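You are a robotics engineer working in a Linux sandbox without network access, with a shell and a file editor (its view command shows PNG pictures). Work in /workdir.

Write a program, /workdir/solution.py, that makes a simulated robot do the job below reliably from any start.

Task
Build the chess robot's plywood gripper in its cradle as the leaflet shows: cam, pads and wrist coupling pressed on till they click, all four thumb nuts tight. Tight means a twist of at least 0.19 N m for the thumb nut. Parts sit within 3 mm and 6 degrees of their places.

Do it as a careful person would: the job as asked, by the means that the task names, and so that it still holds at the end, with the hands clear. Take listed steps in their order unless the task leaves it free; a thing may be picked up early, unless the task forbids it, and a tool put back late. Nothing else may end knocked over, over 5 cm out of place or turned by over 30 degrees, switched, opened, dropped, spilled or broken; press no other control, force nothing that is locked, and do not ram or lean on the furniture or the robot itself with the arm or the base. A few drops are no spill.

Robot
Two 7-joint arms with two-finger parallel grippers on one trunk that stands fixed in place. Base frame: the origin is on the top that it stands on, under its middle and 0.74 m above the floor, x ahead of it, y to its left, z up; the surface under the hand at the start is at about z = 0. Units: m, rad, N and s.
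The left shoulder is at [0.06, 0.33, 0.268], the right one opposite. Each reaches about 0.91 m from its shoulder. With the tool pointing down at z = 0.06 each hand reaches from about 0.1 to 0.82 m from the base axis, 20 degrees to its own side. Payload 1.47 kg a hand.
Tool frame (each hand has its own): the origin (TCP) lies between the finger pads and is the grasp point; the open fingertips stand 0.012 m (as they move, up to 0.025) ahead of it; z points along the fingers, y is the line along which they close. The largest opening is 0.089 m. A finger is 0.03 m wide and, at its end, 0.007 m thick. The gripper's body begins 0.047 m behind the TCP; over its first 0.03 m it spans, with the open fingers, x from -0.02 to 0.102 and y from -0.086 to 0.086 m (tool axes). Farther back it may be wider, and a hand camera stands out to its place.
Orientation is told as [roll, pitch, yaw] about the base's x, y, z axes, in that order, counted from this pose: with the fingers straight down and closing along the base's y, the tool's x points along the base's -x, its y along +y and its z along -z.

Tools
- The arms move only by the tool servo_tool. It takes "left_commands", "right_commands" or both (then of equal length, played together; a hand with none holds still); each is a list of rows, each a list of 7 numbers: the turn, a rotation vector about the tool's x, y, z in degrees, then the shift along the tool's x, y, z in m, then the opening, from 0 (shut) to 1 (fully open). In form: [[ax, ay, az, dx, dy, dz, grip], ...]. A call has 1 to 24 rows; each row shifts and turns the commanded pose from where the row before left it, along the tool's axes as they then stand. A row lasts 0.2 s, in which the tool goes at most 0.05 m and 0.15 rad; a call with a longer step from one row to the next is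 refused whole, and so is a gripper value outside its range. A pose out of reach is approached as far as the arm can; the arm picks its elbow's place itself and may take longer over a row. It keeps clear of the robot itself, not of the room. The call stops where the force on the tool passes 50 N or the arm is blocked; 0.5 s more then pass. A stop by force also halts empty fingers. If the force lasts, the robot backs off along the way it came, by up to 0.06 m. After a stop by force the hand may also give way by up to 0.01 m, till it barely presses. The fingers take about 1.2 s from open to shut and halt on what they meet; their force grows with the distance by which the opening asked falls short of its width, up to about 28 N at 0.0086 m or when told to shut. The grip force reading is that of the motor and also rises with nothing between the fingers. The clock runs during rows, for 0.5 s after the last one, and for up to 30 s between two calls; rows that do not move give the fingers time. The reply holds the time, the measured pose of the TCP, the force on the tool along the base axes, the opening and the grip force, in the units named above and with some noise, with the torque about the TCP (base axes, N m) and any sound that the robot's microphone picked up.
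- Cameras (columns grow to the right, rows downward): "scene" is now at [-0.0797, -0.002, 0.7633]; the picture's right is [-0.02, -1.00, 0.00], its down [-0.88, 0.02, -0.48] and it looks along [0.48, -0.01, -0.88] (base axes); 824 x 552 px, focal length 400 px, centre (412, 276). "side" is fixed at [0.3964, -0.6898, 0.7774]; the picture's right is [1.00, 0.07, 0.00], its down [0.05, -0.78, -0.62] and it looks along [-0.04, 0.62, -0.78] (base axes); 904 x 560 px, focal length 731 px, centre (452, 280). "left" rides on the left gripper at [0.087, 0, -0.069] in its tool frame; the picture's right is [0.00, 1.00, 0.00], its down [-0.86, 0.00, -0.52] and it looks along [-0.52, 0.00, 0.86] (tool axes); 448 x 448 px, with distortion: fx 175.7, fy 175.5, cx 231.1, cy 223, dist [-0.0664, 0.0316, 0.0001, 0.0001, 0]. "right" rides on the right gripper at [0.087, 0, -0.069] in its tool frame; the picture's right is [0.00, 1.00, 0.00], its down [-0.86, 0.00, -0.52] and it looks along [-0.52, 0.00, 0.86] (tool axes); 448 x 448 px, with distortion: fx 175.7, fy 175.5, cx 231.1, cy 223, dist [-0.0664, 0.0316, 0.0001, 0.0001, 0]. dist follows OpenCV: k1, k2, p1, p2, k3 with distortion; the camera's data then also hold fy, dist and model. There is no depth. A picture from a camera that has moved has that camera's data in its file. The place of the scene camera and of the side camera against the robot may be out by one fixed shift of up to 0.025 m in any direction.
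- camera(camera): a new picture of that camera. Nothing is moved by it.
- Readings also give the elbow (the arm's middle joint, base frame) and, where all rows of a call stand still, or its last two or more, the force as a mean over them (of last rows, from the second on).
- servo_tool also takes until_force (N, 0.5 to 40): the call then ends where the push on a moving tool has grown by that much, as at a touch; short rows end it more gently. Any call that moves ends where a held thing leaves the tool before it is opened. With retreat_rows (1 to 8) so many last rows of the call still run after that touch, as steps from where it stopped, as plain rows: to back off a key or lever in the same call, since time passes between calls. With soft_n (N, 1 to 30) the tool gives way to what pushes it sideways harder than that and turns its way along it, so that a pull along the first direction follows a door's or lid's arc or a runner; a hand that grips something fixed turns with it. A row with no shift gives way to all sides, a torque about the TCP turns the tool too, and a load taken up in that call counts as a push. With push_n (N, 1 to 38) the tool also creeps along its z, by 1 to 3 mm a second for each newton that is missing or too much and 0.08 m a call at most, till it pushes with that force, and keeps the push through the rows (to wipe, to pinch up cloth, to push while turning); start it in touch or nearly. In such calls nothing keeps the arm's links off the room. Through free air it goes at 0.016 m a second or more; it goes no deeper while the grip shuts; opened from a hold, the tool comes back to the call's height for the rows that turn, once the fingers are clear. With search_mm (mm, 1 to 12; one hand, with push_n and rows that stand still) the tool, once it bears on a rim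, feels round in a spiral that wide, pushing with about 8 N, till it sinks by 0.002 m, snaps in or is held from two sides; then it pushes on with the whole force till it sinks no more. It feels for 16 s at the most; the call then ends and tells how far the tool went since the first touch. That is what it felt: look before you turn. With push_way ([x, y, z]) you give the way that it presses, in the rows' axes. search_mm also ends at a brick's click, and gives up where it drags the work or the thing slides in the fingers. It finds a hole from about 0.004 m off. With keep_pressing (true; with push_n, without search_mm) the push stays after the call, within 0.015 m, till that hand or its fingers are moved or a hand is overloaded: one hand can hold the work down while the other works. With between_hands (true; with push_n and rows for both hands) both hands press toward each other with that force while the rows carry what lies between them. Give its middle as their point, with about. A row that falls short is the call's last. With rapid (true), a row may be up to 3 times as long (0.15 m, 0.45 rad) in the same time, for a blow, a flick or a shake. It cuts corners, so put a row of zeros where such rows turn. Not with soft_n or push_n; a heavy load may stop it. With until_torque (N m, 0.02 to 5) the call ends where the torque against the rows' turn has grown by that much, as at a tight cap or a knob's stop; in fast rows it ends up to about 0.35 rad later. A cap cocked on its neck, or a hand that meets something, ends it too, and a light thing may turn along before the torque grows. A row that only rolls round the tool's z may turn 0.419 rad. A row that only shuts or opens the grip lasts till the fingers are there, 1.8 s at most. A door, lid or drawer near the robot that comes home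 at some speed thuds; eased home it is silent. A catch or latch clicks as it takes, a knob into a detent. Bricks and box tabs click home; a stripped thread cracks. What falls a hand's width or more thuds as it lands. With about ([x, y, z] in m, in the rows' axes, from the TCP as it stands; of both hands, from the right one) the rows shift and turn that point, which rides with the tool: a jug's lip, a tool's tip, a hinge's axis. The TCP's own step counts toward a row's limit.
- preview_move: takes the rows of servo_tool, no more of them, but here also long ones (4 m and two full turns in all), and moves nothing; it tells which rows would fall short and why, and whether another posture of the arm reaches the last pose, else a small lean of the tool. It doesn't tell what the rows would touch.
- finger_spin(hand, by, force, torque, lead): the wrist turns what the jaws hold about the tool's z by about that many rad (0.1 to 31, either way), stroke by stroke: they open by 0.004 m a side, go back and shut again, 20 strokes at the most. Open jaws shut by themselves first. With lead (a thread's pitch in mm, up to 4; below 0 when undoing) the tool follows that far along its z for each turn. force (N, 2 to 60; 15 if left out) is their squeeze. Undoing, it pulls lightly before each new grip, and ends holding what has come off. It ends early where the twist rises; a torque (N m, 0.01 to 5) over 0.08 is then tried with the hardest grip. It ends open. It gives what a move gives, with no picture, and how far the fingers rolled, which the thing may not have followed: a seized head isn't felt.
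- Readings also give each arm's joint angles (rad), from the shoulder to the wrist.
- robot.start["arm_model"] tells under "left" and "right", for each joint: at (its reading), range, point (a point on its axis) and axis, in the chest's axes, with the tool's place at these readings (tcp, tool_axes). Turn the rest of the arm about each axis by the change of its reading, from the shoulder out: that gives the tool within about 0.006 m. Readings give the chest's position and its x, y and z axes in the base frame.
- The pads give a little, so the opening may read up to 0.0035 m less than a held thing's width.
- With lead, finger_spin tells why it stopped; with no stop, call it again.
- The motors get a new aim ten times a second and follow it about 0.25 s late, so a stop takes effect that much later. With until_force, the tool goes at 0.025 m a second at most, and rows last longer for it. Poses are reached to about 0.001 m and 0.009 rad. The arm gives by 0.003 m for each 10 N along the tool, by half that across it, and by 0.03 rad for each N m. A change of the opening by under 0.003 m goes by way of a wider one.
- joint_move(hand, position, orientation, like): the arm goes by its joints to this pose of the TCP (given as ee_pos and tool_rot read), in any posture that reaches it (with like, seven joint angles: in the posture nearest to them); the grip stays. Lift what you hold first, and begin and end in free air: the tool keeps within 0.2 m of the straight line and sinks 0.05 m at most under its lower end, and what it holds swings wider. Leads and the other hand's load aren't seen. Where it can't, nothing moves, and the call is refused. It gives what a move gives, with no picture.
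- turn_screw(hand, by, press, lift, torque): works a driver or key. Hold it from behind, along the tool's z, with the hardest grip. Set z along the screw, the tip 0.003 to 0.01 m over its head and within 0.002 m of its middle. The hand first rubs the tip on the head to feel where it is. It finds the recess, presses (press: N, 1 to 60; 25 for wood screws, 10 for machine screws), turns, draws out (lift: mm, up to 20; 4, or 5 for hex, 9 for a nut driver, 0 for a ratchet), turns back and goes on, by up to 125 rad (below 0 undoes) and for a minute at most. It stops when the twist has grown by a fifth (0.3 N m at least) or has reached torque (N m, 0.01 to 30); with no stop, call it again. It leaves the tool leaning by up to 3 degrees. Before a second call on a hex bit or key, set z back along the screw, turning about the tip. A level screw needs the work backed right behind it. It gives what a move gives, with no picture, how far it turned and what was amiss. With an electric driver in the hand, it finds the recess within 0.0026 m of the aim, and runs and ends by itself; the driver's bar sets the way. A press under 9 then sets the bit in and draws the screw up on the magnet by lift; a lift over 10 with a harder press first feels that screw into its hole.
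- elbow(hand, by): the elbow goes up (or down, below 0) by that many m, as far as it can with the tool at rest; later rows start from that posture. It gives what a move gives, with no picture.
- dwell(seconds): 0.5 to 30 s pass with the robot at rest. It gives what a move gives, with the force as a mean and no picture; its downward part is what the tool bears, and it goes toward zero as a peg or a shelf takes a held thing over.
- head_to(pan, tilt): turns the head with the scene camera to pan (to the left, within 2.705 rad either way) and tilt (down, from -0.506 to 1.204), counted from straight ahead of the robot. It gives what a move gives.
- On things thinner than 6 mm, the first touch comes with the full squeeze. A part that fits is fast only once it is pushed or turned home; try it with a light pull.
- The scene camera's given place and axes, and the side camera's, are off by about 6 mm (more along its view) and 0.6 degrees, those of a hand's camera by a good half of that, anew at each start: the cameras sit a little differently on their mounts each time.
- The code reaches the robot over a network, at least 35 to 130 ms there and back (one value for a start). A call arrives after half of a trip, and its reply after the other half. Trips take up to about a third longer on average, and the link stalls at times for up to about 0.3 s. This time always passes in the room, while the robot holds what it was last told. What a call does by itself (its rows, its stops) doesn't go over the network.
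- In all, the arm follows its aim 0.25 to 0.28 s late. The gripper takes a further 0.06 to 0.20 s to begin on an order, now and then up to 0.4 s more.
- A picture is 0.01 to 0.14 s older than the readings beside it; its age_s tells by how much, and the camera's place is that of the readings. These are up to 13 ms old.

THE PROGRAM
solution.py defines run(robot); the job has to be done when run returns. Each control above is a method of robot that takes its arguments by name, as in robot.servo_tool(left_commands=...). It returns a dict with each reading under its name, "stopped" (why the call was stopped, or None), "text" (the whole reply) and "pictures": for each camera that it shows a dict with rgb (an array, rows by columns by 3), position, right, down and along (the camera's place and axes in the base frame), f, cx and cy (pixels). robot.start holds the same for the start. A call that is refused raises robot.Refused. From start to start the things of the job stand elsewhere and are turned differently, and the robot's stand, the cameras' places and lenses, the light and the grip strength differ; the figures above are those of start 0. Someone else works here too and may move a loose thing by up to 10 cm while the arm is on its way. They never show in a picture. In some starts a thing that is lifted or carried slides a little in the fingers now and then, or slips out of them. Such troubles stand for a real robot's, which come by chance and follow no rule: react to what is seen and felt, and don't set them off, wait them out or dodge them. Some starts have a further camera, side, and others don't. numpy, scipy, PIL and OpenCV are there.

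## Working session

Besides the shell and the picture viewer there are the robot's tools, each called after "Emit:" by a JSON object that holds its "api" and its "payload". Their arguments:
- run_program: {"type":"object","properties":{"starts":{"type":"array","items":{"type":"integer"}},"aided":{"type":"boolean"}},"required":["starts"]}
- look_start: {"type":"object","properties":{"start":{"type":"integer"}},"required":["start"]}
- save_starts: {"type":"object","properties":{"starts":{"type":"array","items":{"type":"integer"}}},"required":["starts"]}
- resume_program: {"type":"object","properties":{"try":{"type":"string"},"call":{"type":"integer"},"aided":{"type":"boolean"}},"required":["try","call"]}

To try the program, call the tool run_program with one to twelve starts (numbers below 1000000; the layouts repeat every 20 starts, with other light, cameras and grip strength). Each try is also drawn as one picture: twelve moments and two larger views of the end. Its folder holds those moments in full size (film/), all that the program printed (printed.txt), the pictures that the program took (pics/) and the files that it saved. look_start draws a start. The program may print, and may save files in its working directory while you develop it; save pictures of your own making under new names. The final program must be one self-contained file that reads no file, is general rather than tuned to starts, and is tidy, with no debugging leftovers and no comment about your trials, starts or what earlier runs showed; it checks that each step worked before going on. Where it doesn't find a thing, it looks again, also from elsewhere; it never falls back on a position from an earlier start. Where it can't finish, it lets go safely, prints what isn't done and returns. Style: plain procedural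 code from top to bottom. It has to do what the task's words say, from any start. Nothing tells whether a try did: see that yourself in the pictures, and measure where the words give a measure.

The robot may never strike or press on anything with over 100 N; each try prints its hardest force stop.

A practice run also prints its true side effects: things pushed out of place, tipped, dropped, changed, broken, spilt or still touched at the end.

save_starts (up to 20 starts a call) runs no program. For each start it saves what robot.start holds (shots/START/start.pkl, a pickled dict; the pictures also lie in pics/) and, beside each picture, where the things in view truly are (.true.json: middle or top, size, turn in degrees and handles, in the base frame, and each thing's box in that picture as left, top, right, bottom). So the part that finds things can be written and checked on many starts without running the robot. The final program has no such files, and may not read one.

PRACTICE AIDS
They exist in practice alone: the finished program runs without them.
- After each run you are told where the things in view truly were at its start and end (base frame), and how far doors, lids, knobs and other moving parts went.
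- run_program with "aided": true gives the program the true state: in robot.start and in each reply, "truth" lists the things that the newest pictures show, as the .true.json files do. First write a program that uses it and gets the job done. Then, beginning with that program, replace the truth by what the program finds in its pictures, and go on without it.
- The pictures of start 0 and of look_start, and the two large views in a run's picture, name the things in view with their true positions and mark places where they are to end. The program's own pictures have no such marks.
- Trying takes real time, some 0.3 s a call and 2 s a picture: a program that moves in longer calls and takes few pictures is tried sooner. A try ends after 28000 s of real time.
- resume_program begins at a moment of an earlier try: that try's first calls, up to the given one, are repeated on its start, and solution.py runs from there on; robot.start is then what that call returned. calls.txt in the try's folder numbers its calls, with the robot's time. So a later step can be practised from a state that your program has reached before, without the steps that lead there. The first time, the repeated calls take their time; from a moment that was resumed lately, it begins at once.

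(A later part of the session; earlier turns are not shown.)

View /tmp/m.png

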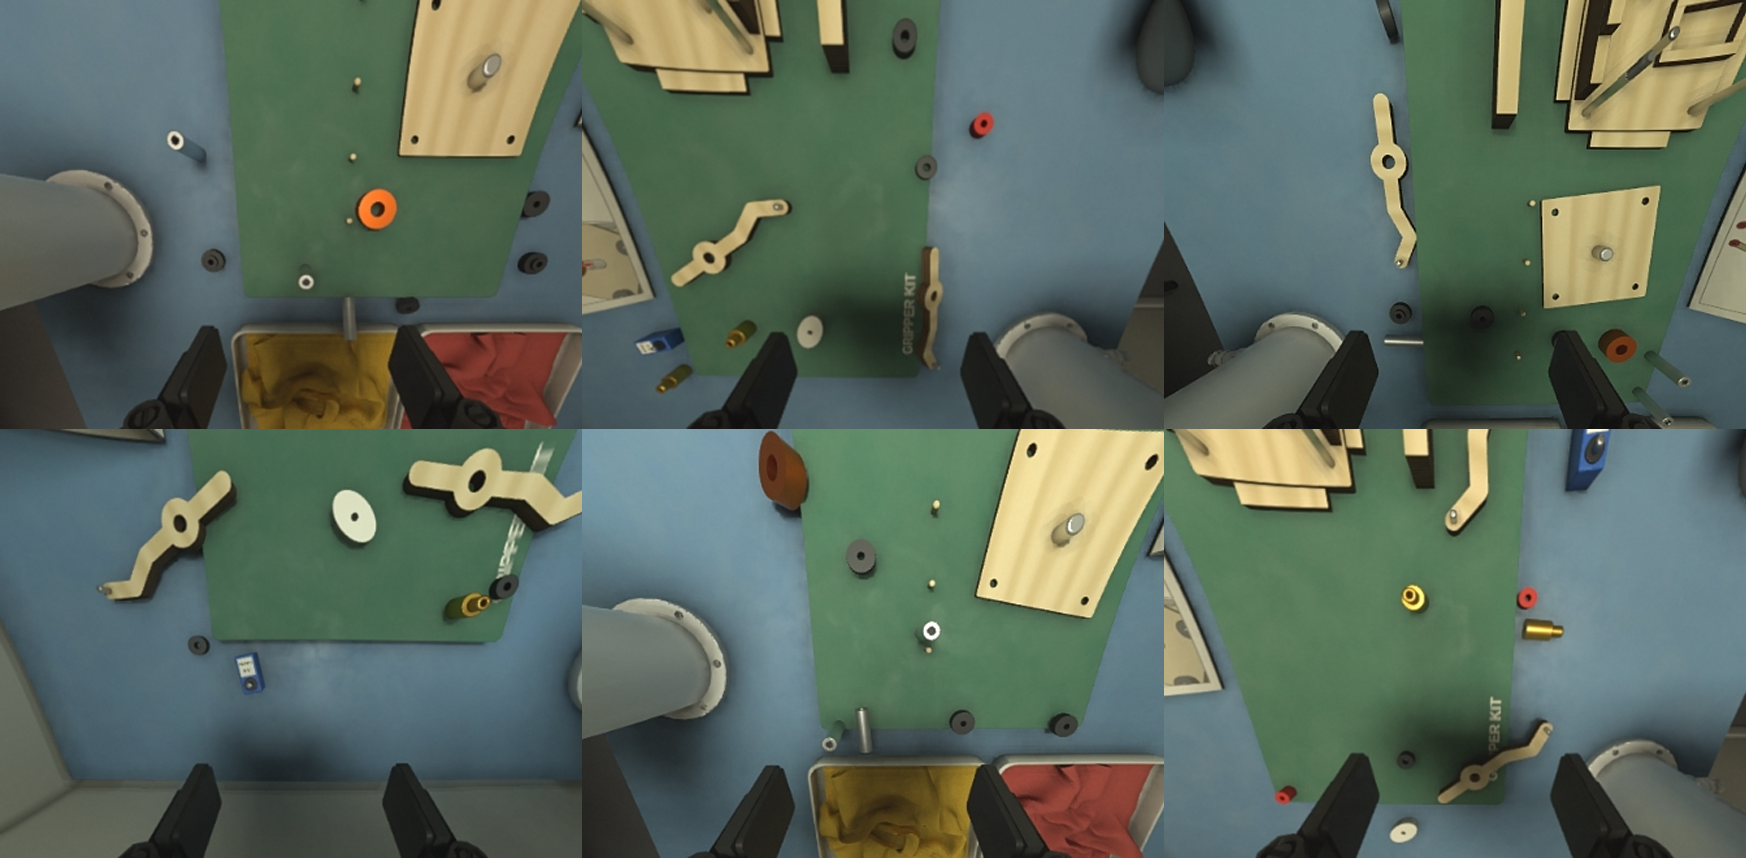

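```bash
cd /workdir; ls; ls dev; wc -l dev/*.py
```

```text
dev
pics
runs
shots
solution.py
start0
base0.py
cal0.py
devlib.py
e1.py
e2.py
e3.py
e4.py
e5.py
e6.py
geo.py
m003.npy
m004L.npy
mk.sh
p0_head.py
p1_shape.py
p2_fit.py
p3_kit.py
p4_arm.py
t1.py
t2.py
t3.py
t4.py
t5.py
t6.py
t7.py
t8.py
t9.py
x_util.py
   80 dev/base0.py
   45 dev/cal0.py
   53 dev/devlib.py
   22 dev/e1.py
   17 dev/e2.py
   23 dev/e3.py
   10 dev/e4.py
   13 dev/e5.py
   11 dev/e6.py
   19 dev/geo.py
   82 dev/p0_head.py
   94 dev/p1_shape.py
  134 dev/p2_fit.py
   72 dev/p3_kit.py
  105 dev/p4_arm.py
   18 dev/t1.py
   13 dev/t2.py
   17 dev/t3.py
   18 dev/t4.py
   39 dev/t5.py
   15 dev/t6.py
   14 dev/t7.py
    5 dev/t8.py
    6 dev/t9.py
   34 dev/x_util.py
  959 total
```

```bash
cd /workdir/dev; cat p0_head.py p1_shape.py p2_fit.py
```

```text
"""Builds the plywood gripper in its cradle, in the leaflet's order.

The hand cameras are calibrated on the base plate.  Every part is found by fitting its edges in
several pictures, stood upright if need be, measured again in the fingers, set on under force
control and looked at afterwards.  Lengths are in metres unless they are multiplied by MM.
"""
import cv2
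import numpy as np
from scipy import ndimage
from scipy.spatial.transform import Rotation

MM = 0.001
UP = np.array([0.0, 0.0, 1.0])
HANDS = ("left", "right")


# ---------------------------------------------------------------- poses (4 x 4 matrices)

def frame(position=(0, 0, 0), axes=None):
    pose = np.eye(4)
    pose[:3, 3] = position
    if axes is not None:
        pose[:3, :3] = axes
    return pose


def turn(vector):
    return cv2.Rodrigues(np.asarray(vector, float))[0]


def spin(angle):
    return turn(UP * angle)


def turn_of(axes):
    return Rotation.from_matrix(axes).as_rotvec()


def inverse(pose):
    return frame(-pose[:3, :3].T @ pose[:3, 3], pose[:3, :3].T)


def apply(pose, points):
    return np.asarray(points) @ pose[:3, :3].T + pose[:3, 3]


def shifted(pose, shift):
    return frame(pose[:3, 3] + shift, pose[:3, :3])


def raised(pose, height):
    return shifted(pose, UP * height)


def unit(vectors):
    return vectors / np.maximum(np.linalg.norm(vectors, axis=-1, keepdims=True), 1e-12)


def wrap(angle):
    return (angle + np.pi) % (2 * np.pi) - np.pi


def heading(vector):
    return np.arctan2(vector[1], vector[0])


def tilt_of(pose):
    return np.arccos(np.clip(pose[2, 2], -1, 1))


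def aligning(source, target):
    """The shortest turn that takes one unit vector to another."""
    axis = np.cross(source, target)
    if np.linalg.norm(axis) < 1e-9:
        axis = np.cross(source, [0.6, 0.8, 0.0])
    return turn(unit(axis) * np.arccos(np.clip(source @ target, -1, 1)))


def gap_xy(first, second):
    return np.linalg.norm(first[:2, 3] - second[:2, 3])


# ---------------------------------------------------------------- shapes: unions of convex prisms

def prism(outline, low, high, smooth=False):
    """A convex upright prism from sizes in mm; a smooth one has no upright edges."""
    outline = np.array(outline, float) * MM
    along = np.roll(outline, -1, 0) - outline
    if np.sum(outline[:, 0] * along[:, 1] - outline[:, 1] * along[:, 0]) < 0:
        return prism(outline[::-1] / MM, low, high, smooth)
    sides = unit(np.c_[along[:, 1], -along[:, 0], np.zeros(len(along))])
    return {"outline": outline, "low": low * MM, "high": high * MM, "smooth": smooth,
            "normals": np.vstack([sides, UP, -UP]),
            "offsets": np.r_[np.sum(sides[:, :2] * outline, 1), high * MM, -low * MM],
            "middle": np.r_[outline.mean(0), (low + high) / 2 * MM],
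            "radius": np.hypot(np.linalg.norm(outline - outline.mean(0), axis=1).max(), (high - low) / 2 * MM)}


def box(x0, x1, y0, y1, low, high):
    return prism([(x0, y0), (x1, y0), (x1, y1), (x0, y1)], low, high)


def oval(radius_x, radius_y, low, high, at=(0, 0)):
    angles = np.linspace(0, 2 * np.pi, 16 if radius_x < 4 else 32, endpoint=False)
    return prism(np.c_[radius_x * np.cos(angles), radius_y * np.sin(angles)] + at, low, high, True)


def disc(radius, low, high, at=(0, 0)):
    return oval(radius, radius, low, high, at)


def bar(start, end, width, low, high):
    along = unit(np.subtract(end, start))
    side = np.array([-along[1], along[0]]) * width / 2
    return prism([start - side, end - side, end + side, start + side], low, high)


def depth_outside(solids, points):
    """Roughly how far each point lies outside the solids; below zero inside."""
    return np.min([(points @ s["normals"].T - s["offsets"]).max(-1) for s in solids], axis=0)


def solid_edges(solid, step):
    """Rows of point, direction, normals of the two faces that meet there, outline-only flag."""
    rows = []
    outline, normals = solid["outline"], solid["normals"][:-2]
    for i, (start, end) in enumerate(zip(outline, np.roll(outline, -1, 0))):
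        count = max(1, round(np.linalg.norm(end - start) / step))
        along = np.r_[unit(end - start), 0]
        for share in (np.arange(count) + 0.5) / count:
            for z, face in ((solid["low"], -UP), (solid["high"], UP)):
                rows.append(np.r_[start + share * (end - start), z, along, face, normals[i], 0])
        count = max(1, round((solid["high"] - solid["low"]) / step))
        for share in (np.arange(count) + 0.5) / count:
            z = solid["low"] + share * (solid["high"] - solid["low"])
            rows.append(np.r_[start, z, UP, normals[i - 1], normals[i], solid["smooth"]])
    return np.array(rows)


def make_shape(solids, marks=(), step=2 * MM):
    """Edges and surface points of a union of solids.  Marks (holes, labels) show by their rims."""
    edges = np.vstack([solid_edges(s, step) for s in solids])
    point, first, second = edges[:, 0:3], edges[:, 6:9], edges[:, 9:12]
    free_first = depth_outside(solids, point + 0.2 * MM * (first - second)) > 0
    free_second = depth_outside(solids, point + 0.2 * MM * (second - first)) > 0
    free_corner = depth_outside(solids, point + 0.2 * MM * (first + second)) > 0
    edges = edges[(free_first & free_second) | (free_second & ~free_corner) | (edges[:, 12] > 0) & free_corner]
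    for mark in marks:
        rim = solid_edges(mark, step)
        rim = rim[np.abs(rim[:, 8]) > 0.5]
        rim[:, 9:12] = rim[:, 6:9]
        edges = np.vstack([edges, rim[np.abs(depth_outside(solids, rim[:, 0:3])) < 0.1 * MM]])
    corners = np.vstack([np.c_[s["outline"], np.full(len(s["outline"]), s[z])]
                         for s in solids for z in ("low", "high")])
    return {"solids": solids, "marks": marks, "corners": corners, "point": edges[:, 0:3], "along": edges[:, 3:6],
            "first": edges[:, 6:9], "second": edges[:, 9:12], "outline_only": edges[:, 12] > 0}


def hidden(solids, points, eye):
    """Which of the points the solids hide from the eye."""
    result = np.zeros(len(points), bool)
    rays = eye - points
    lengths = np.sum(rays * rays, 1)
    for solid in solids:
        offset = solid["middle"] - points
        nearest = np.clip(np.sum(offset * rays, 1) / lengths, 0, 1)
        near = np.flatnonzero(np.sum((offset - nearest[:, None] * rays) ** 2, 1) < solid["radius"] ** 2)
        if len(near):
            room = solid["offsets"] - 0.3 * MM - points[near] @ solid["normals"].T
            rate = rays[near] @ solid["normals"].T + 1e-12
            enter = np.where(rate < 0, room / rate, 0).max(1)
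            leave = np.where(rate > 0, room / rate, 1).min(1)
            result[near] |= np.maximum(enter, 0) < np.minimum(leave, 1)
    return result


# ---------------------------------------------------------------- cameras and edge fitting

MOUNT = {hand: np.zeros(6) for hand in HANDS}  # each camera's shift and turn on its mount


def make_view(hand, picture, tool, opening):
    axes = np.stack([picture["right"], picture["down"], picture["along"]], 1)
    left, _, right = np.linalg.svd(axes)
    return {"hand": hand, "told": frame(picture["position"], left @ right), "tool": tool, "opening": opening,
            "focal": np.array([picture["f"], picture["fy"]]), "centre": np.array([picture["cx"], picture["cy"]]),
            "dist": picture["dist"], "rgb": cv2.GaussianBlur(picture["rgb"].astype(np.float32), (0, 0), 0.6)}


def camera_pose(view):
    mount = MOUNT[view["hand"]]
    return view["told"] @ frame(mount[:3], turn(mount[3:]))


def project(view, points):
    local = apply(inverse(camera_pose(view)), points)
    flat = local[..., :2] / np.maximum(local[..., 2:], 1e-3)
    square = np.minimum(np.sum(flat * flat, -1, keepdims=True), 9)
    return flat * (1 + view["dist"][0] * square + view["dist"][1] * square ** 2) * view["focal"] + view["centre"]


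def sample(image, pixels):
    """The image's values at an array of fractional pixels; zero outside it."""
    flat = pixels.reshape(-1, 2).astype(np.float32)
    count = len(flat)
    grid = np.resize(flat, (count // 1024 + 1, 1024, 2))
    values = cv2.remap(image, grid, None, cv2.INTER_LINEAR).reshape((-1,) + image.shape[2:])[:count]
    return values.reshape(pixels.shape[:-1] + image.shape[2:])


def in_sight(view, points, blockers=()):
    """Which points lie in the picture, hidden neither by the gripper nor by the (solids, pose) blockers."""
    pixels = project(view, points)
    seen = np.all((pixels > 5) & (pixels < np.array(view["rgb"].shape[1::-1]) - 6), 1)
    eye = camera_pose(view)[:3, 3]
    for solids, pose in [*gripper_blockers(view["tool"], view["opening"]), *blockers]:
        back = inverse(pose)
        seen[seen] = ~hidden(solids, apply(back, points[seen]), apply(back, eye))
    return seen


def facing_edges(shape, pose, view):
    sight = unit(apply(inverse(pose), camera_pose(view)[:3, 3]) - shape["point"])
    first, second = np.sum(sight * shape["first"], 1), np.sum(sight * shape["second"], 1)
    return np.flatnonzero(np.where(shape["outline_only"], first * second < 0, np.maximum(first, second) > 0.08))


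def visible_edges(shape, pose, view, blockers=()):
    index = facing_edges(shape, pose, view)
    return index[in_sight(view, apply(pose, shape["point"][index]), [(shape["solids"], pose), *blockers])]


def edge_pixels(shape, pose, view, index):
    """Edge points in the base frame, their pixels, their normals in the picture, and their weights."""
    points = apply(pose, shape["point"][index])
    pixels = project(view, points)
    along = project(view, points + MM * shape["along"][index] @ pose[:3, :3].T) - pixels
    weight = np.minimum(np.linalg.norm(along, axis=1), 1)
    return points, pixels, unit(along)[:, ::-1] * [1, -1], weight


def find_edges(view, pixels, normals, reach):
    """Offset along each normal to the likeliest edge within reach pixels, and its clearness (0 to 1)."""
    steps = np.arange(-np.ceil(reach) - 1, np.ceil(reach) + 1.1, 0.5)
    line = pixels[:, None] + steps[:, None] * normals[:, None]
    side = normals[:, None, ::-1] * [0.8, -0.8]
    profile = (sample(view["rgb"], line + side) + sample(view["rgb"], line - side)) / 2
    slope = np.linalg.norm(profile[:, 2:] - profile[:, :-2], axis=2)
    contrast = slope[:, 1:-1] / (2.0 + 0.035 * profile[:, 2:-2].mean(2))
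    before, peak, after = slope[:, :-2], slope[:, 1:-1], slope[:, 2:]
    offsets = steps[2:-2] + 0.25 * np.clip((after - before) / np.maximum(2 * peak - before - after, 1e-6), -1, 1)
    clearness = np.where((peak >= before) & (peak > after), contrast ** 2 / (1 + contrast ** 2), 0)
    best = np.argmax(clearness * np.exp(-(offsets / reach) ** 2), 1)
    rows = np.arange(len(pixels))
    return offsets[rows, best], clearness[rows, best]


def edge_equations(shape, pose, view, index, reach):
    """Linear equations (rates, offsets, weights) in the shape's shift and turn and then in the mount's."""
    points, pixels, normals, weight = edge_pixels(shape, pose, view, index)
    offsets, clearness = find_edges(view, pixels, normals, reach)
    moved = project(view, points + 1e-5 * np.eye(3)[:, None])
    rate = np.sum((moved - pixels) * normals, 2).T / 1e-5
    camera = camera_pose(view)
    rates = np.c_[rate, np.cross(points - pose[:3, 3], rate), -rate @ camera[:3, :3],
                  -np.cross(points - camera[:3, 3], rate) @ camera[:3, :3]]
    return rates, offsets, weight * clearness ** 2


def robust_step(rates, offsets, weights, reach, spread, so_far):
    """Least squares that ignores stray edges and keeps the whole change within about the spread."""
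    step = np.zeros(rates.shape[1])
    for scale in (reach, reach / 2, reach / 3):
        weighted = rates.T * (weights / (1 + ((offsets - rates @ step) / scale) ** 2) ** 2) / reach
        step = np.linalg.solve(weighted @ rates + np.diag(1 / spread ** 2), weighted @ offsets - so_far / spread ** 2)
    return step


def agreement(shape, pose, views, blockers=(), least=12):
    """The share of the shape's visible edges that the pictures show where they should be."""
    found, total = 0.0, 0.0
    for view in views:
        index = visible_edges(shape, pose, view, blockers)
        if len(index):
            _, pixels, normals, weight = edge_pixels(shape, pose, view, index)
            offsets, clearness = find_edges(view, pixels, normals, 1.5)
            found += np.sum(weight * clearness * np.exp(-(offsets / 0.9) ** 2))
            total += weight.sum()
    return found / max(total, least)


def fit(shape, pose, views, spread, reaches=(4, 3, 2, 1.5, 1.5), blockers=(), calibrate=False):
    """Moves a pose till the shape's edges lie on those of the pictures; spread bounds shift and turn."""
    spread = np.r_[spread, [5 * MM] * 3, [0.01] * 3] if calibrate else np.array(spread, float)
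    change = np.zeros(len(spread))
    for number, reach in enumerate(reaches):
        if number % 2 == 0:
            visible = [(view, visible_edges(shape, pose, view, blockers)) for view in views]
        equations = [edge_equations(shape, pose, view, index, reach) for view, index in visible if len(index)]
        if not equations:
            break
        rates, offsets, weights = (np.concatenate(column) for column in zip(*equations))
        step = robust_step(rates[:, :len(spread)], offsets, weights, reach, spread, change)
        change += step
        pose = frame(pose[:3, 3] + step[:3], turn(step[3:6]) @ pose[:3, :3])
        if calibrate:
            MOUNT[views[0]["hand"]] += step[6:]
    return pose
```

```bash
cd /workdir/dev; cat p3_kit.py p4_arm.py x_util.py e5.py devlib.py mk.sh
```

```text
# ---------------------------------------------------------------- the kit, in mm

MAT_TOP = 14 * MM
STUDS = [(45, 45), (45, -45), (-45, 45), (-45, -45)]
PIVOTS = [(-20, 24), (-20, -24)]
SHAFT = (20, 0)
FINGER_TIP = (-98, 0)


def base_shape():
    solids = [box(-58, 58, -58, 58, 0, 8), box(-56, -47, -36, 36, 8, 34), box(-56, -47, -11, 11, 34, 43),
              box(4, 9.3, -16, 16, 8, 14), box(50.7, 56, -16, 16, 8, 14), box(-125, -109, -55, 55, 0, 34)]
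    solids += [disc(3, 8, 77, at) for at in STUDS] + [disc(3, 8, 55, at) for at in PIVOTS]
    for side in (1, -1):
        solids += [box(9.3, 50.7, 10.7 * side, 16 * side, 8, 14), box(58.6 * side, 70.6 * side, -35, 35, 0, 6),
                   box(-35, 35, 58.6 * side, 70.6 * side, 0, 6)]
    return make_shape(solids, step=4 * MM)


def finger_shape(side):
    spine = [(48, 0), (-44, 0), (-72, 13 * side), FINGER_TIP]
    solids = [disc(17, 0, 12), disc(3, 12, 22, FINGER_TIP)] + [disc(7, 0, 12, at) for at in spine]
    solids += [bar(start, end, 14.1, 0, 12) for start, end in zip(spine, spine[1:])]
    return make_shape(solids, [disc(6.1, 0, 12)], step=3 * MM)


def ring_shape(radius, height, bore):
    return make_shape([disc(radius, 0, height)], [disc(bore, 0, height)])


BASE = base_shape()
SHAPES = {
    "servo": make_shape([box(-20, 20, -10, 10, 0, 24), disc(7, 24, 26, (-10, 0)), disc(2.7, 26, 33, (-10, 0))],
                        [box(1, 18, -7.5, 7.5, 23.8, 24)]),
    "cam": make_shape([oval(22, 14, 0, 12)], [disc(3, 0, 12)]),
    "bush": make_shape([disc(10, 0, 26), disc(5.7, 26, 38)], [disc(3.3, 0, 38)]),
    "left finger": finger_shape(1),
    "right finger": finger_shape(-1),
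    "collar": ring_shape(10, 9, 3.5),
    "pad": ring_shape(9, 14, 3.1),
    "spacer": ring_shape(7, 49, 3.4),
    "cover": make_shape([box(-58, 58, -58, 58, 0, 6), disc(7, 6, 22)], [disc(3.6, 0, 6, at) for at in STUDS], 3 * MM),
    "nut": ring_shape(13, 13, 3.2),
    "coupling": ring_shape(18, 18, 7),
}


def tip_reach(opening):
    """How far the fingertips stand ahead of the tool's point."""
    return np.interp(opening, [0, 0.02, 0.04, 0.06, 0.075, 0.089], [24.6, 25, 24.2, 21.5, 17.8, 12.4]) * MM


def gripper_solids(opening):
    half, tip = opening / 2 / MM, tip_reach(opening) / MM
    solids = [box(-22, 34, -52, 52, -62, -46), box(-36, 36, -53, 53, -200, -62)]
    for side in (1, -1):
        for width, thick, low, high in ((15, 7, 0, 17), (16, 13, 17, 42), (16, 21, 42, 50), (16, 29, 50, 58),
                                        (16, 38, 58, 66), (12, min(50, 88 - half), 66, 105)):
            solids.append(box(-width, width, half * side, (half + thick) * side, tip - high, tip - low))
    return solids


def gripper_blockers(tool, opening):
    """The gripper as its camera sees it, a little enlarged."""
    half, tip = opening / 2 / MM, tip_reach(opening) / MM
    solids = [box(-40, 40, -70, 70, -200, -42)]
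    for side in (1, -1):
        for thick, low, high in ((8.5, -1, 15), (15, 15, 38), (26, 38, 50), (45, 50, 105)):
            solids.append(box(-17, 17, (half - 0.7) * side, (half + thick) * side, tip - high, tip - low))
    return [(solids, tool)]


# ---------------------------------------------------------------- the arms

FINGERS_DOWN = np.diag([-1.0, 1.0, -1.0])
WIDEST = 0.089
ARM = {"robot": None, "reading": None, "aim": {}, "grip": {}}


def reading(hand, name):
    return np.array(ARM["reading"][f"{hand}_{name}"])


def tool_pose(hand):
    axes = Rotation.from_euler("xyz", reading(hand, "tool_rot")).as_matrix() @ FINGERS_DOWN
    return frame(reading(hand, "ee_pos"), axes)


def tool_axes(yaw, lean=0.0):
    """Fingers down, turned by yaw; a lean above zero raises the camera."""
    return spin(yaw) @ FINGERS_DOWN @ turn([0, lean, 0])


def forward(hand, joints):
    """The tool's pose, and a point and the direction of each joint's axis."""
    start = ARM["robot"].start
    model = start["arm_model"][hand]
    pose, points, axes = frame(start["chest position"]), [], []
    for point, axis, angle in zip(np.array(model["point"]), unit(np.array(model["axis"])), joints - model["at"]):
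        points.append(apply(pose, point))
        axes.append(pose[:3, :3] @ axis)
        step = turn(axis * angle)
        pose = pose @ frame(point - step @ point, step)
    return pose @ frame(model["tcp"], np.transpose(model["tool_axes"])), np.array(points), np.array(axes)


def shoulder(hand):
    start = ARM["robot"].start
    return np.add(start["chest position"], start["arm_model"][hand]["point"][0])


def solve_joints(hand, target, swivel, seed=None):
    """Joint angles for a tool pose with the third joint at swivel, or None."""
    side = 1 if hand == "right" else -1
    azimuth = heading(target[:3, 3] - shoulder(hand))
    roll = wrap(side * (azimuth - heading(target[:3, 1]) + np.pi / 2) - np.pi)
    joints = np.array([side * azimuth - swivel, 0.0, swivel, 1.9, 0.0, 1.2, roll] if seed is None else seed)
    joints[2] = swivel
    free = [0, 1, 3, 4, 5, 6]
    for _ in range(25):
        pose, points, axes = forward(hand, joints)
        error = np.r_[target[:3, 3] - pose[:3, 3], 0.3 * cv2.Rodrigues(target[:3, :3] @ pose[:3, :3].T)[0][:, 0]]
        if np.linalg.norm(error) < 3e-4:
            if seed is None:
                joints[6] = wrap(joints[6])
            low, high = np.transpose(ARM["robot"].start["arm_model"][hand]["range"])
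            return joints if np.all((joints > low + 0.15) & (joints < high - 0.15)) else None
        rates = np.vstack([np.cross(axes, pose[:3, 3] - points).T, 0.3 * axes.T])[:, free]
        step = np.linalg.solve(rates.T @ rates + 1e-4 * np.eye(6), rates.T @ error)
        joints[free] += step * min(1, 0.4 / np.abs(step).max())
    return None


def note(reply):
    ARM["reading"] = reply
    return reply


def rows_between(start, end, grip, step):
    vector = turn_of(start[:3, :3].T @ end[:3, :3])
    shift = end[:3, 3] - start[:3, 3]
    count = max(1, int(np.ceil(max(np.linalg.norm(shift) / step, np.linalg.norm(vector) / 0.14))))
    return [[*np.degrees(vector / count), *((start[:3, :3] @ turn(vector * i / count)).T @ shift / count), grip]
            for i in range(count)]


def send(hand, rows, **options):
    rows = [[float(value) for value in row] for row in rows]
    return note(ARM["robot"].servo_tool(**{f"{hand}_commands": rows}, **options))


def move(hand, *targets, step=0.03, rest=0, **options):
    """Straight lines through the targets; False where the move was stopped."""
    rows, start = [], ARM["aim"][hand]
    for target in targets:
        rows += rows_between(start, target, ARM["grip"][hand], step)
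        start = target
    rows += [[0, 0, 0, 0, 0, 0, ARM["grip"][hand]]] * rest
    for first in range(0, len(rows), 24):
        if send(hand, rows[first:first + 24], **options)["stopped"]:
            ARM["aim"][hand] = tool_pose(hand)
            return False
    ARM["aim"][hand] = start
    return True


def set_opening(hand, width):
    ARM["grip"][hand] = float(np.clip(width / WIDEST, 0, 1))
    send(hand, [[0, 0, 0, 0, 0, 0, ARM["grip"][hand]]])
    return float(reading(hand, "opening"))


def take_view(hand):
    picture = ARM["robot"].camera(camera=hand)["pictures"][hand]
    return make_view(hand, picture, tool_pose(hand), float(reading(hand, "opening")))


import pickle,time
np.set_printoptions(precision=4,suppress=True,linewidth=200)
def begin(robot):
    ARM['robot']=robot;note(robot.start)
    for h in HANDS: ARM['aim'][h]=tool_pose(h);ARM['grip'][h]=1.0 if reading(h,'opening')>0.085 else 0.0
def TP(p,yaw=0,lean=0): return frame(p,tool_axes(np.radians(yaw),np.radians(lean)))
def jgo(h,T):
    best=None
    for q3 in [0,0.3,0.6,-0.3,0.9,-0.6]:
        q=solve_joints(h,T,q3)
        if q is None: continue
        _,P,A=forward(h,q);y=(P[3]+0.11*A[3])[1]+0.06
        c=abs(q3)*0.02+(max(0,y-0.48) if h=='left' else 0)
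        if best is None or c<best[0]: best=(c,q)
    if best is None: print('no ik',h,T[:3,3]); return False
    try: r=note(ARM['robot'].joint_move(hand=h,position=T[:3,3].tolist(),orientation=Rotation.from_matrix(T[:3,:3]@FINGERS_DOWN).as_euler('xyz').tolist(),like=best[1].tolist()))
    except ARM['robot'].Refused as e: print('refused',e,T[:3,3]); return False
    ARM['aim'][h]=T
    if r['stopped']: print('STOP',r['stopped'])
    return True
def snap(h,name,wait=True):
    if wait: note(ARM['robot'].dwell(seconds=0.5))
    r=ARM['robot'].camera(camera=h)
    r['state']={k:v for k,v in ARM['reading'].items() if k not in('pictures','truth')}
    pickle.dump(r,open(name+'.pkl','wb'))
    return make_view(h,r['pictures'][h],tool_pose(h),float(reading(h,'opening')))
def extra():
    t=ARM['reading']['text'].split('\n')
    return [l for l in t if not l.startswith(('left_','right_','chest','head pan','clock','stops so','left joints','right joints'))]
def st(h,tag=''):
    print(tag,'t',ARM['reading']['clock'],'p',reading(h,'ee_pos')*1000,'F',reading(h,'contact_force'),'M',reading(h,'moment'),'op',reading(h,'opening'),'gf',reading(h,'grip_force'),extra())
def view_pose(target,dist,yaw,lean,row=130):
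    R=tool_axes(np.radians(yaw),np.radians(lean));a=np.radians(31.15)-np.arctan((223-row)/175.5)
    return frame(np.array(target)-R@np.array([-np.sin(a),0,np.cos(a)])*dist-R@np.array([0.087,0,-0.069]),R)
def run(robot):
    begin(robot)
    for h,o in (('right','left'),('left','right')):
        s=1 if h=='left' else -1
        jgo(o,TP([0.40,0.38,0.28],90) if o=='left' else TP([0.36,-0.52,0.28],-90))
        k=0
        for x,y in ((0.43,0.38),(0.29,0.38),(0.27,0.22),(0.43,0.22),(0.43,0.06),(0.26,0.06)):
            if jgo(h,TP([x,s*y,0.17],s*90,12)): time.sleep(0.4);snap(h,'%s_s%d'%(h,k),False)
            k+=1
        for yaw,lean,row in ((90,-35,150),(10,-10,120),(180,5,110),(270,-25,170)):
            T=view_pose([0.41,-0.02,0.04],0.22,s*yaw,lean,row)
            if jgo(h,T): time.sleep(0.4);snap(h,'%s_c%d'%(h,k),False)
            k+=1
import pickle,glob,os,sys
for f in sorted(glob.glob('/workdir/dev/p[0-9]*.py')): exec(compile(open(f).read(),f,'exec'))
np.set_printoptions(precision=4,suppress=True,linewidth=200)
R0=np.diag([-1.,1,-1])
def loadview(f):
    r=pickle.load(open(f,'rb'));(h,p),=r['pictures'].items();s=r['state']
    v=make_view(h,p,frame(s[h+'_ee_pos'],Rotation.from_euler('xyz',s[h+'_tool_rot']).as_matrix()@R0),s[h+'_opening']);v['raw']=p['rgb'];v['truth']=r.get('truth');v['name']=os.path.basename(f)[:-4];return v
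def overlay(view,items,centre=None,half=60,scale=4,gamma=0.7,blockers=()):
    c=project(view,np.array(centre if centre is not None else items[0][1][:3,3]))
    n=int(2*half*scale);A=np.array([[-scale,0,n/2+scale*c[0]],[0,-scale,n/2+scale*c[1]]],float)
    a=cv2.warpAffine(view.get('raw',view['rgb']),A,(n,n),flags=cv2.INTER_CUBIC)[:,:,::-1]
    a=np.ascontiguousarray((255*(np.clip(a,0,255)/255)**gamma).astype(np.uint8))
    for shape,pose in items:
        i=visible_edges(shape,pose,view,blockers)
        for u in project(view,apply(pose,shape['point'][i]))@A[:,:2].T+A[:,2]:
            if np.abs(u).max()<1e4: cv2.circle(a,(int(round(u[0])),int(round(u[1]))),1 if scale>2.5 else 0,(255,0,255),-1)
    return a
def sheet(ims,cols,path='/tmp/m.png'):
    ims=list(ims)
    while len(ims)%cols: ims.append(ims[0]*0)
    cv2.imwrite(path,np.vstack([np.hstack(ims[i:i+cols]) for i in range(0,len(ims),cols)]))
def fit_params(build,par,groups,spread,reaches=(4,3,3,2,2,1.5,1.5,1.5,1.5),calibrate=False,psd=2.0):
    """groups: list of [pose, views]; fits named params + poses."""
    names=list(par);x=np.array([par[n] for n in names],float)+1e-3*np.sin(np.arange(len(names))+1);x0=x.copy();n=len(x);G=len(groups)
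    sp=np.r_[[psd]*n,np.tile(spread,G),[5e-3 if calibrate else 1e-9]*3,[0.01 if calibrate else 1e-9]*3];ch=np.zeros(len(sp))
    for reach in reaches:
        sh=build(dict(zip(names,x)));D=[]
        for k in range(n):
            y=x.copy();y[k]+=1e-5;D.append((build(dict(zip(names,y)))['point']-sh['point'])/1e-5)
        D=np.array(D);J=[];O=[];W=[]
        for g,(pose,views) in enumerate(groups):
            for v in views:
                i=visible_edges(sh,pose,v)
                if not len(i): continue
                r,o,w=edge_equations(sh,pose,v,i,reach);j=np.zeros((len(i),len(sp)))
                j[:,:n]=np.sum((D[:,i]@pose[:3,:3].T)*r[:,:3],2).T;j[:,n+6*g:n+6*g+6]=r[:,:6];j[:,-6:]=r[:,6:]
                J.append(j);O.append(o);W.append(w)
        s=robust_step(np.vstack(J),np.concatenate(O),np.concatenate(W),reach,sp,ch);ch+=s;x+=s[:n]
        for g in range(G):
            d=s[n+6*g:n+6*g+6];p=groups[g][0];groups[g][0]=frame(p[:3,3]+d[:3],turn(d[3:])@p[:3,:3])
        MOUNT[groups[0][1][0]['hand']]+=s[-6:]
    par=dict(zip(names,x));sh=build(par)
    print({k:round(float(v),2) for k,v in par.items()})
    for pose,views in groups: print('  pose',pose[:3,3]*1000,np.degrees(turn_of(pose[:3,:3])),'agree',round(agreement(sh,pose,views),3))
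    return sh,par
import json
def survey_dir(s): return sorted(glob.glob(f'/workdir/runs/00[79]_start{s}'))[-1]
def survey_views(s): return [loadview(f) for f in sorted(glob.glob(survey_dir(s)+'/*.pkl'))]
def truth_of(s):
    th={}
    for c in ['scene','side','left','right']:
        for t in json.load(open(f'/workdir/shots/{s}/pics/000_{c}.true.json'))['things']: th[(t['name'],tuple(t['centre']))]=t
    return list(th.values())
#!/bin/bash
cd /workdir/dev; cat "$@" > /workdir/solution.py
```

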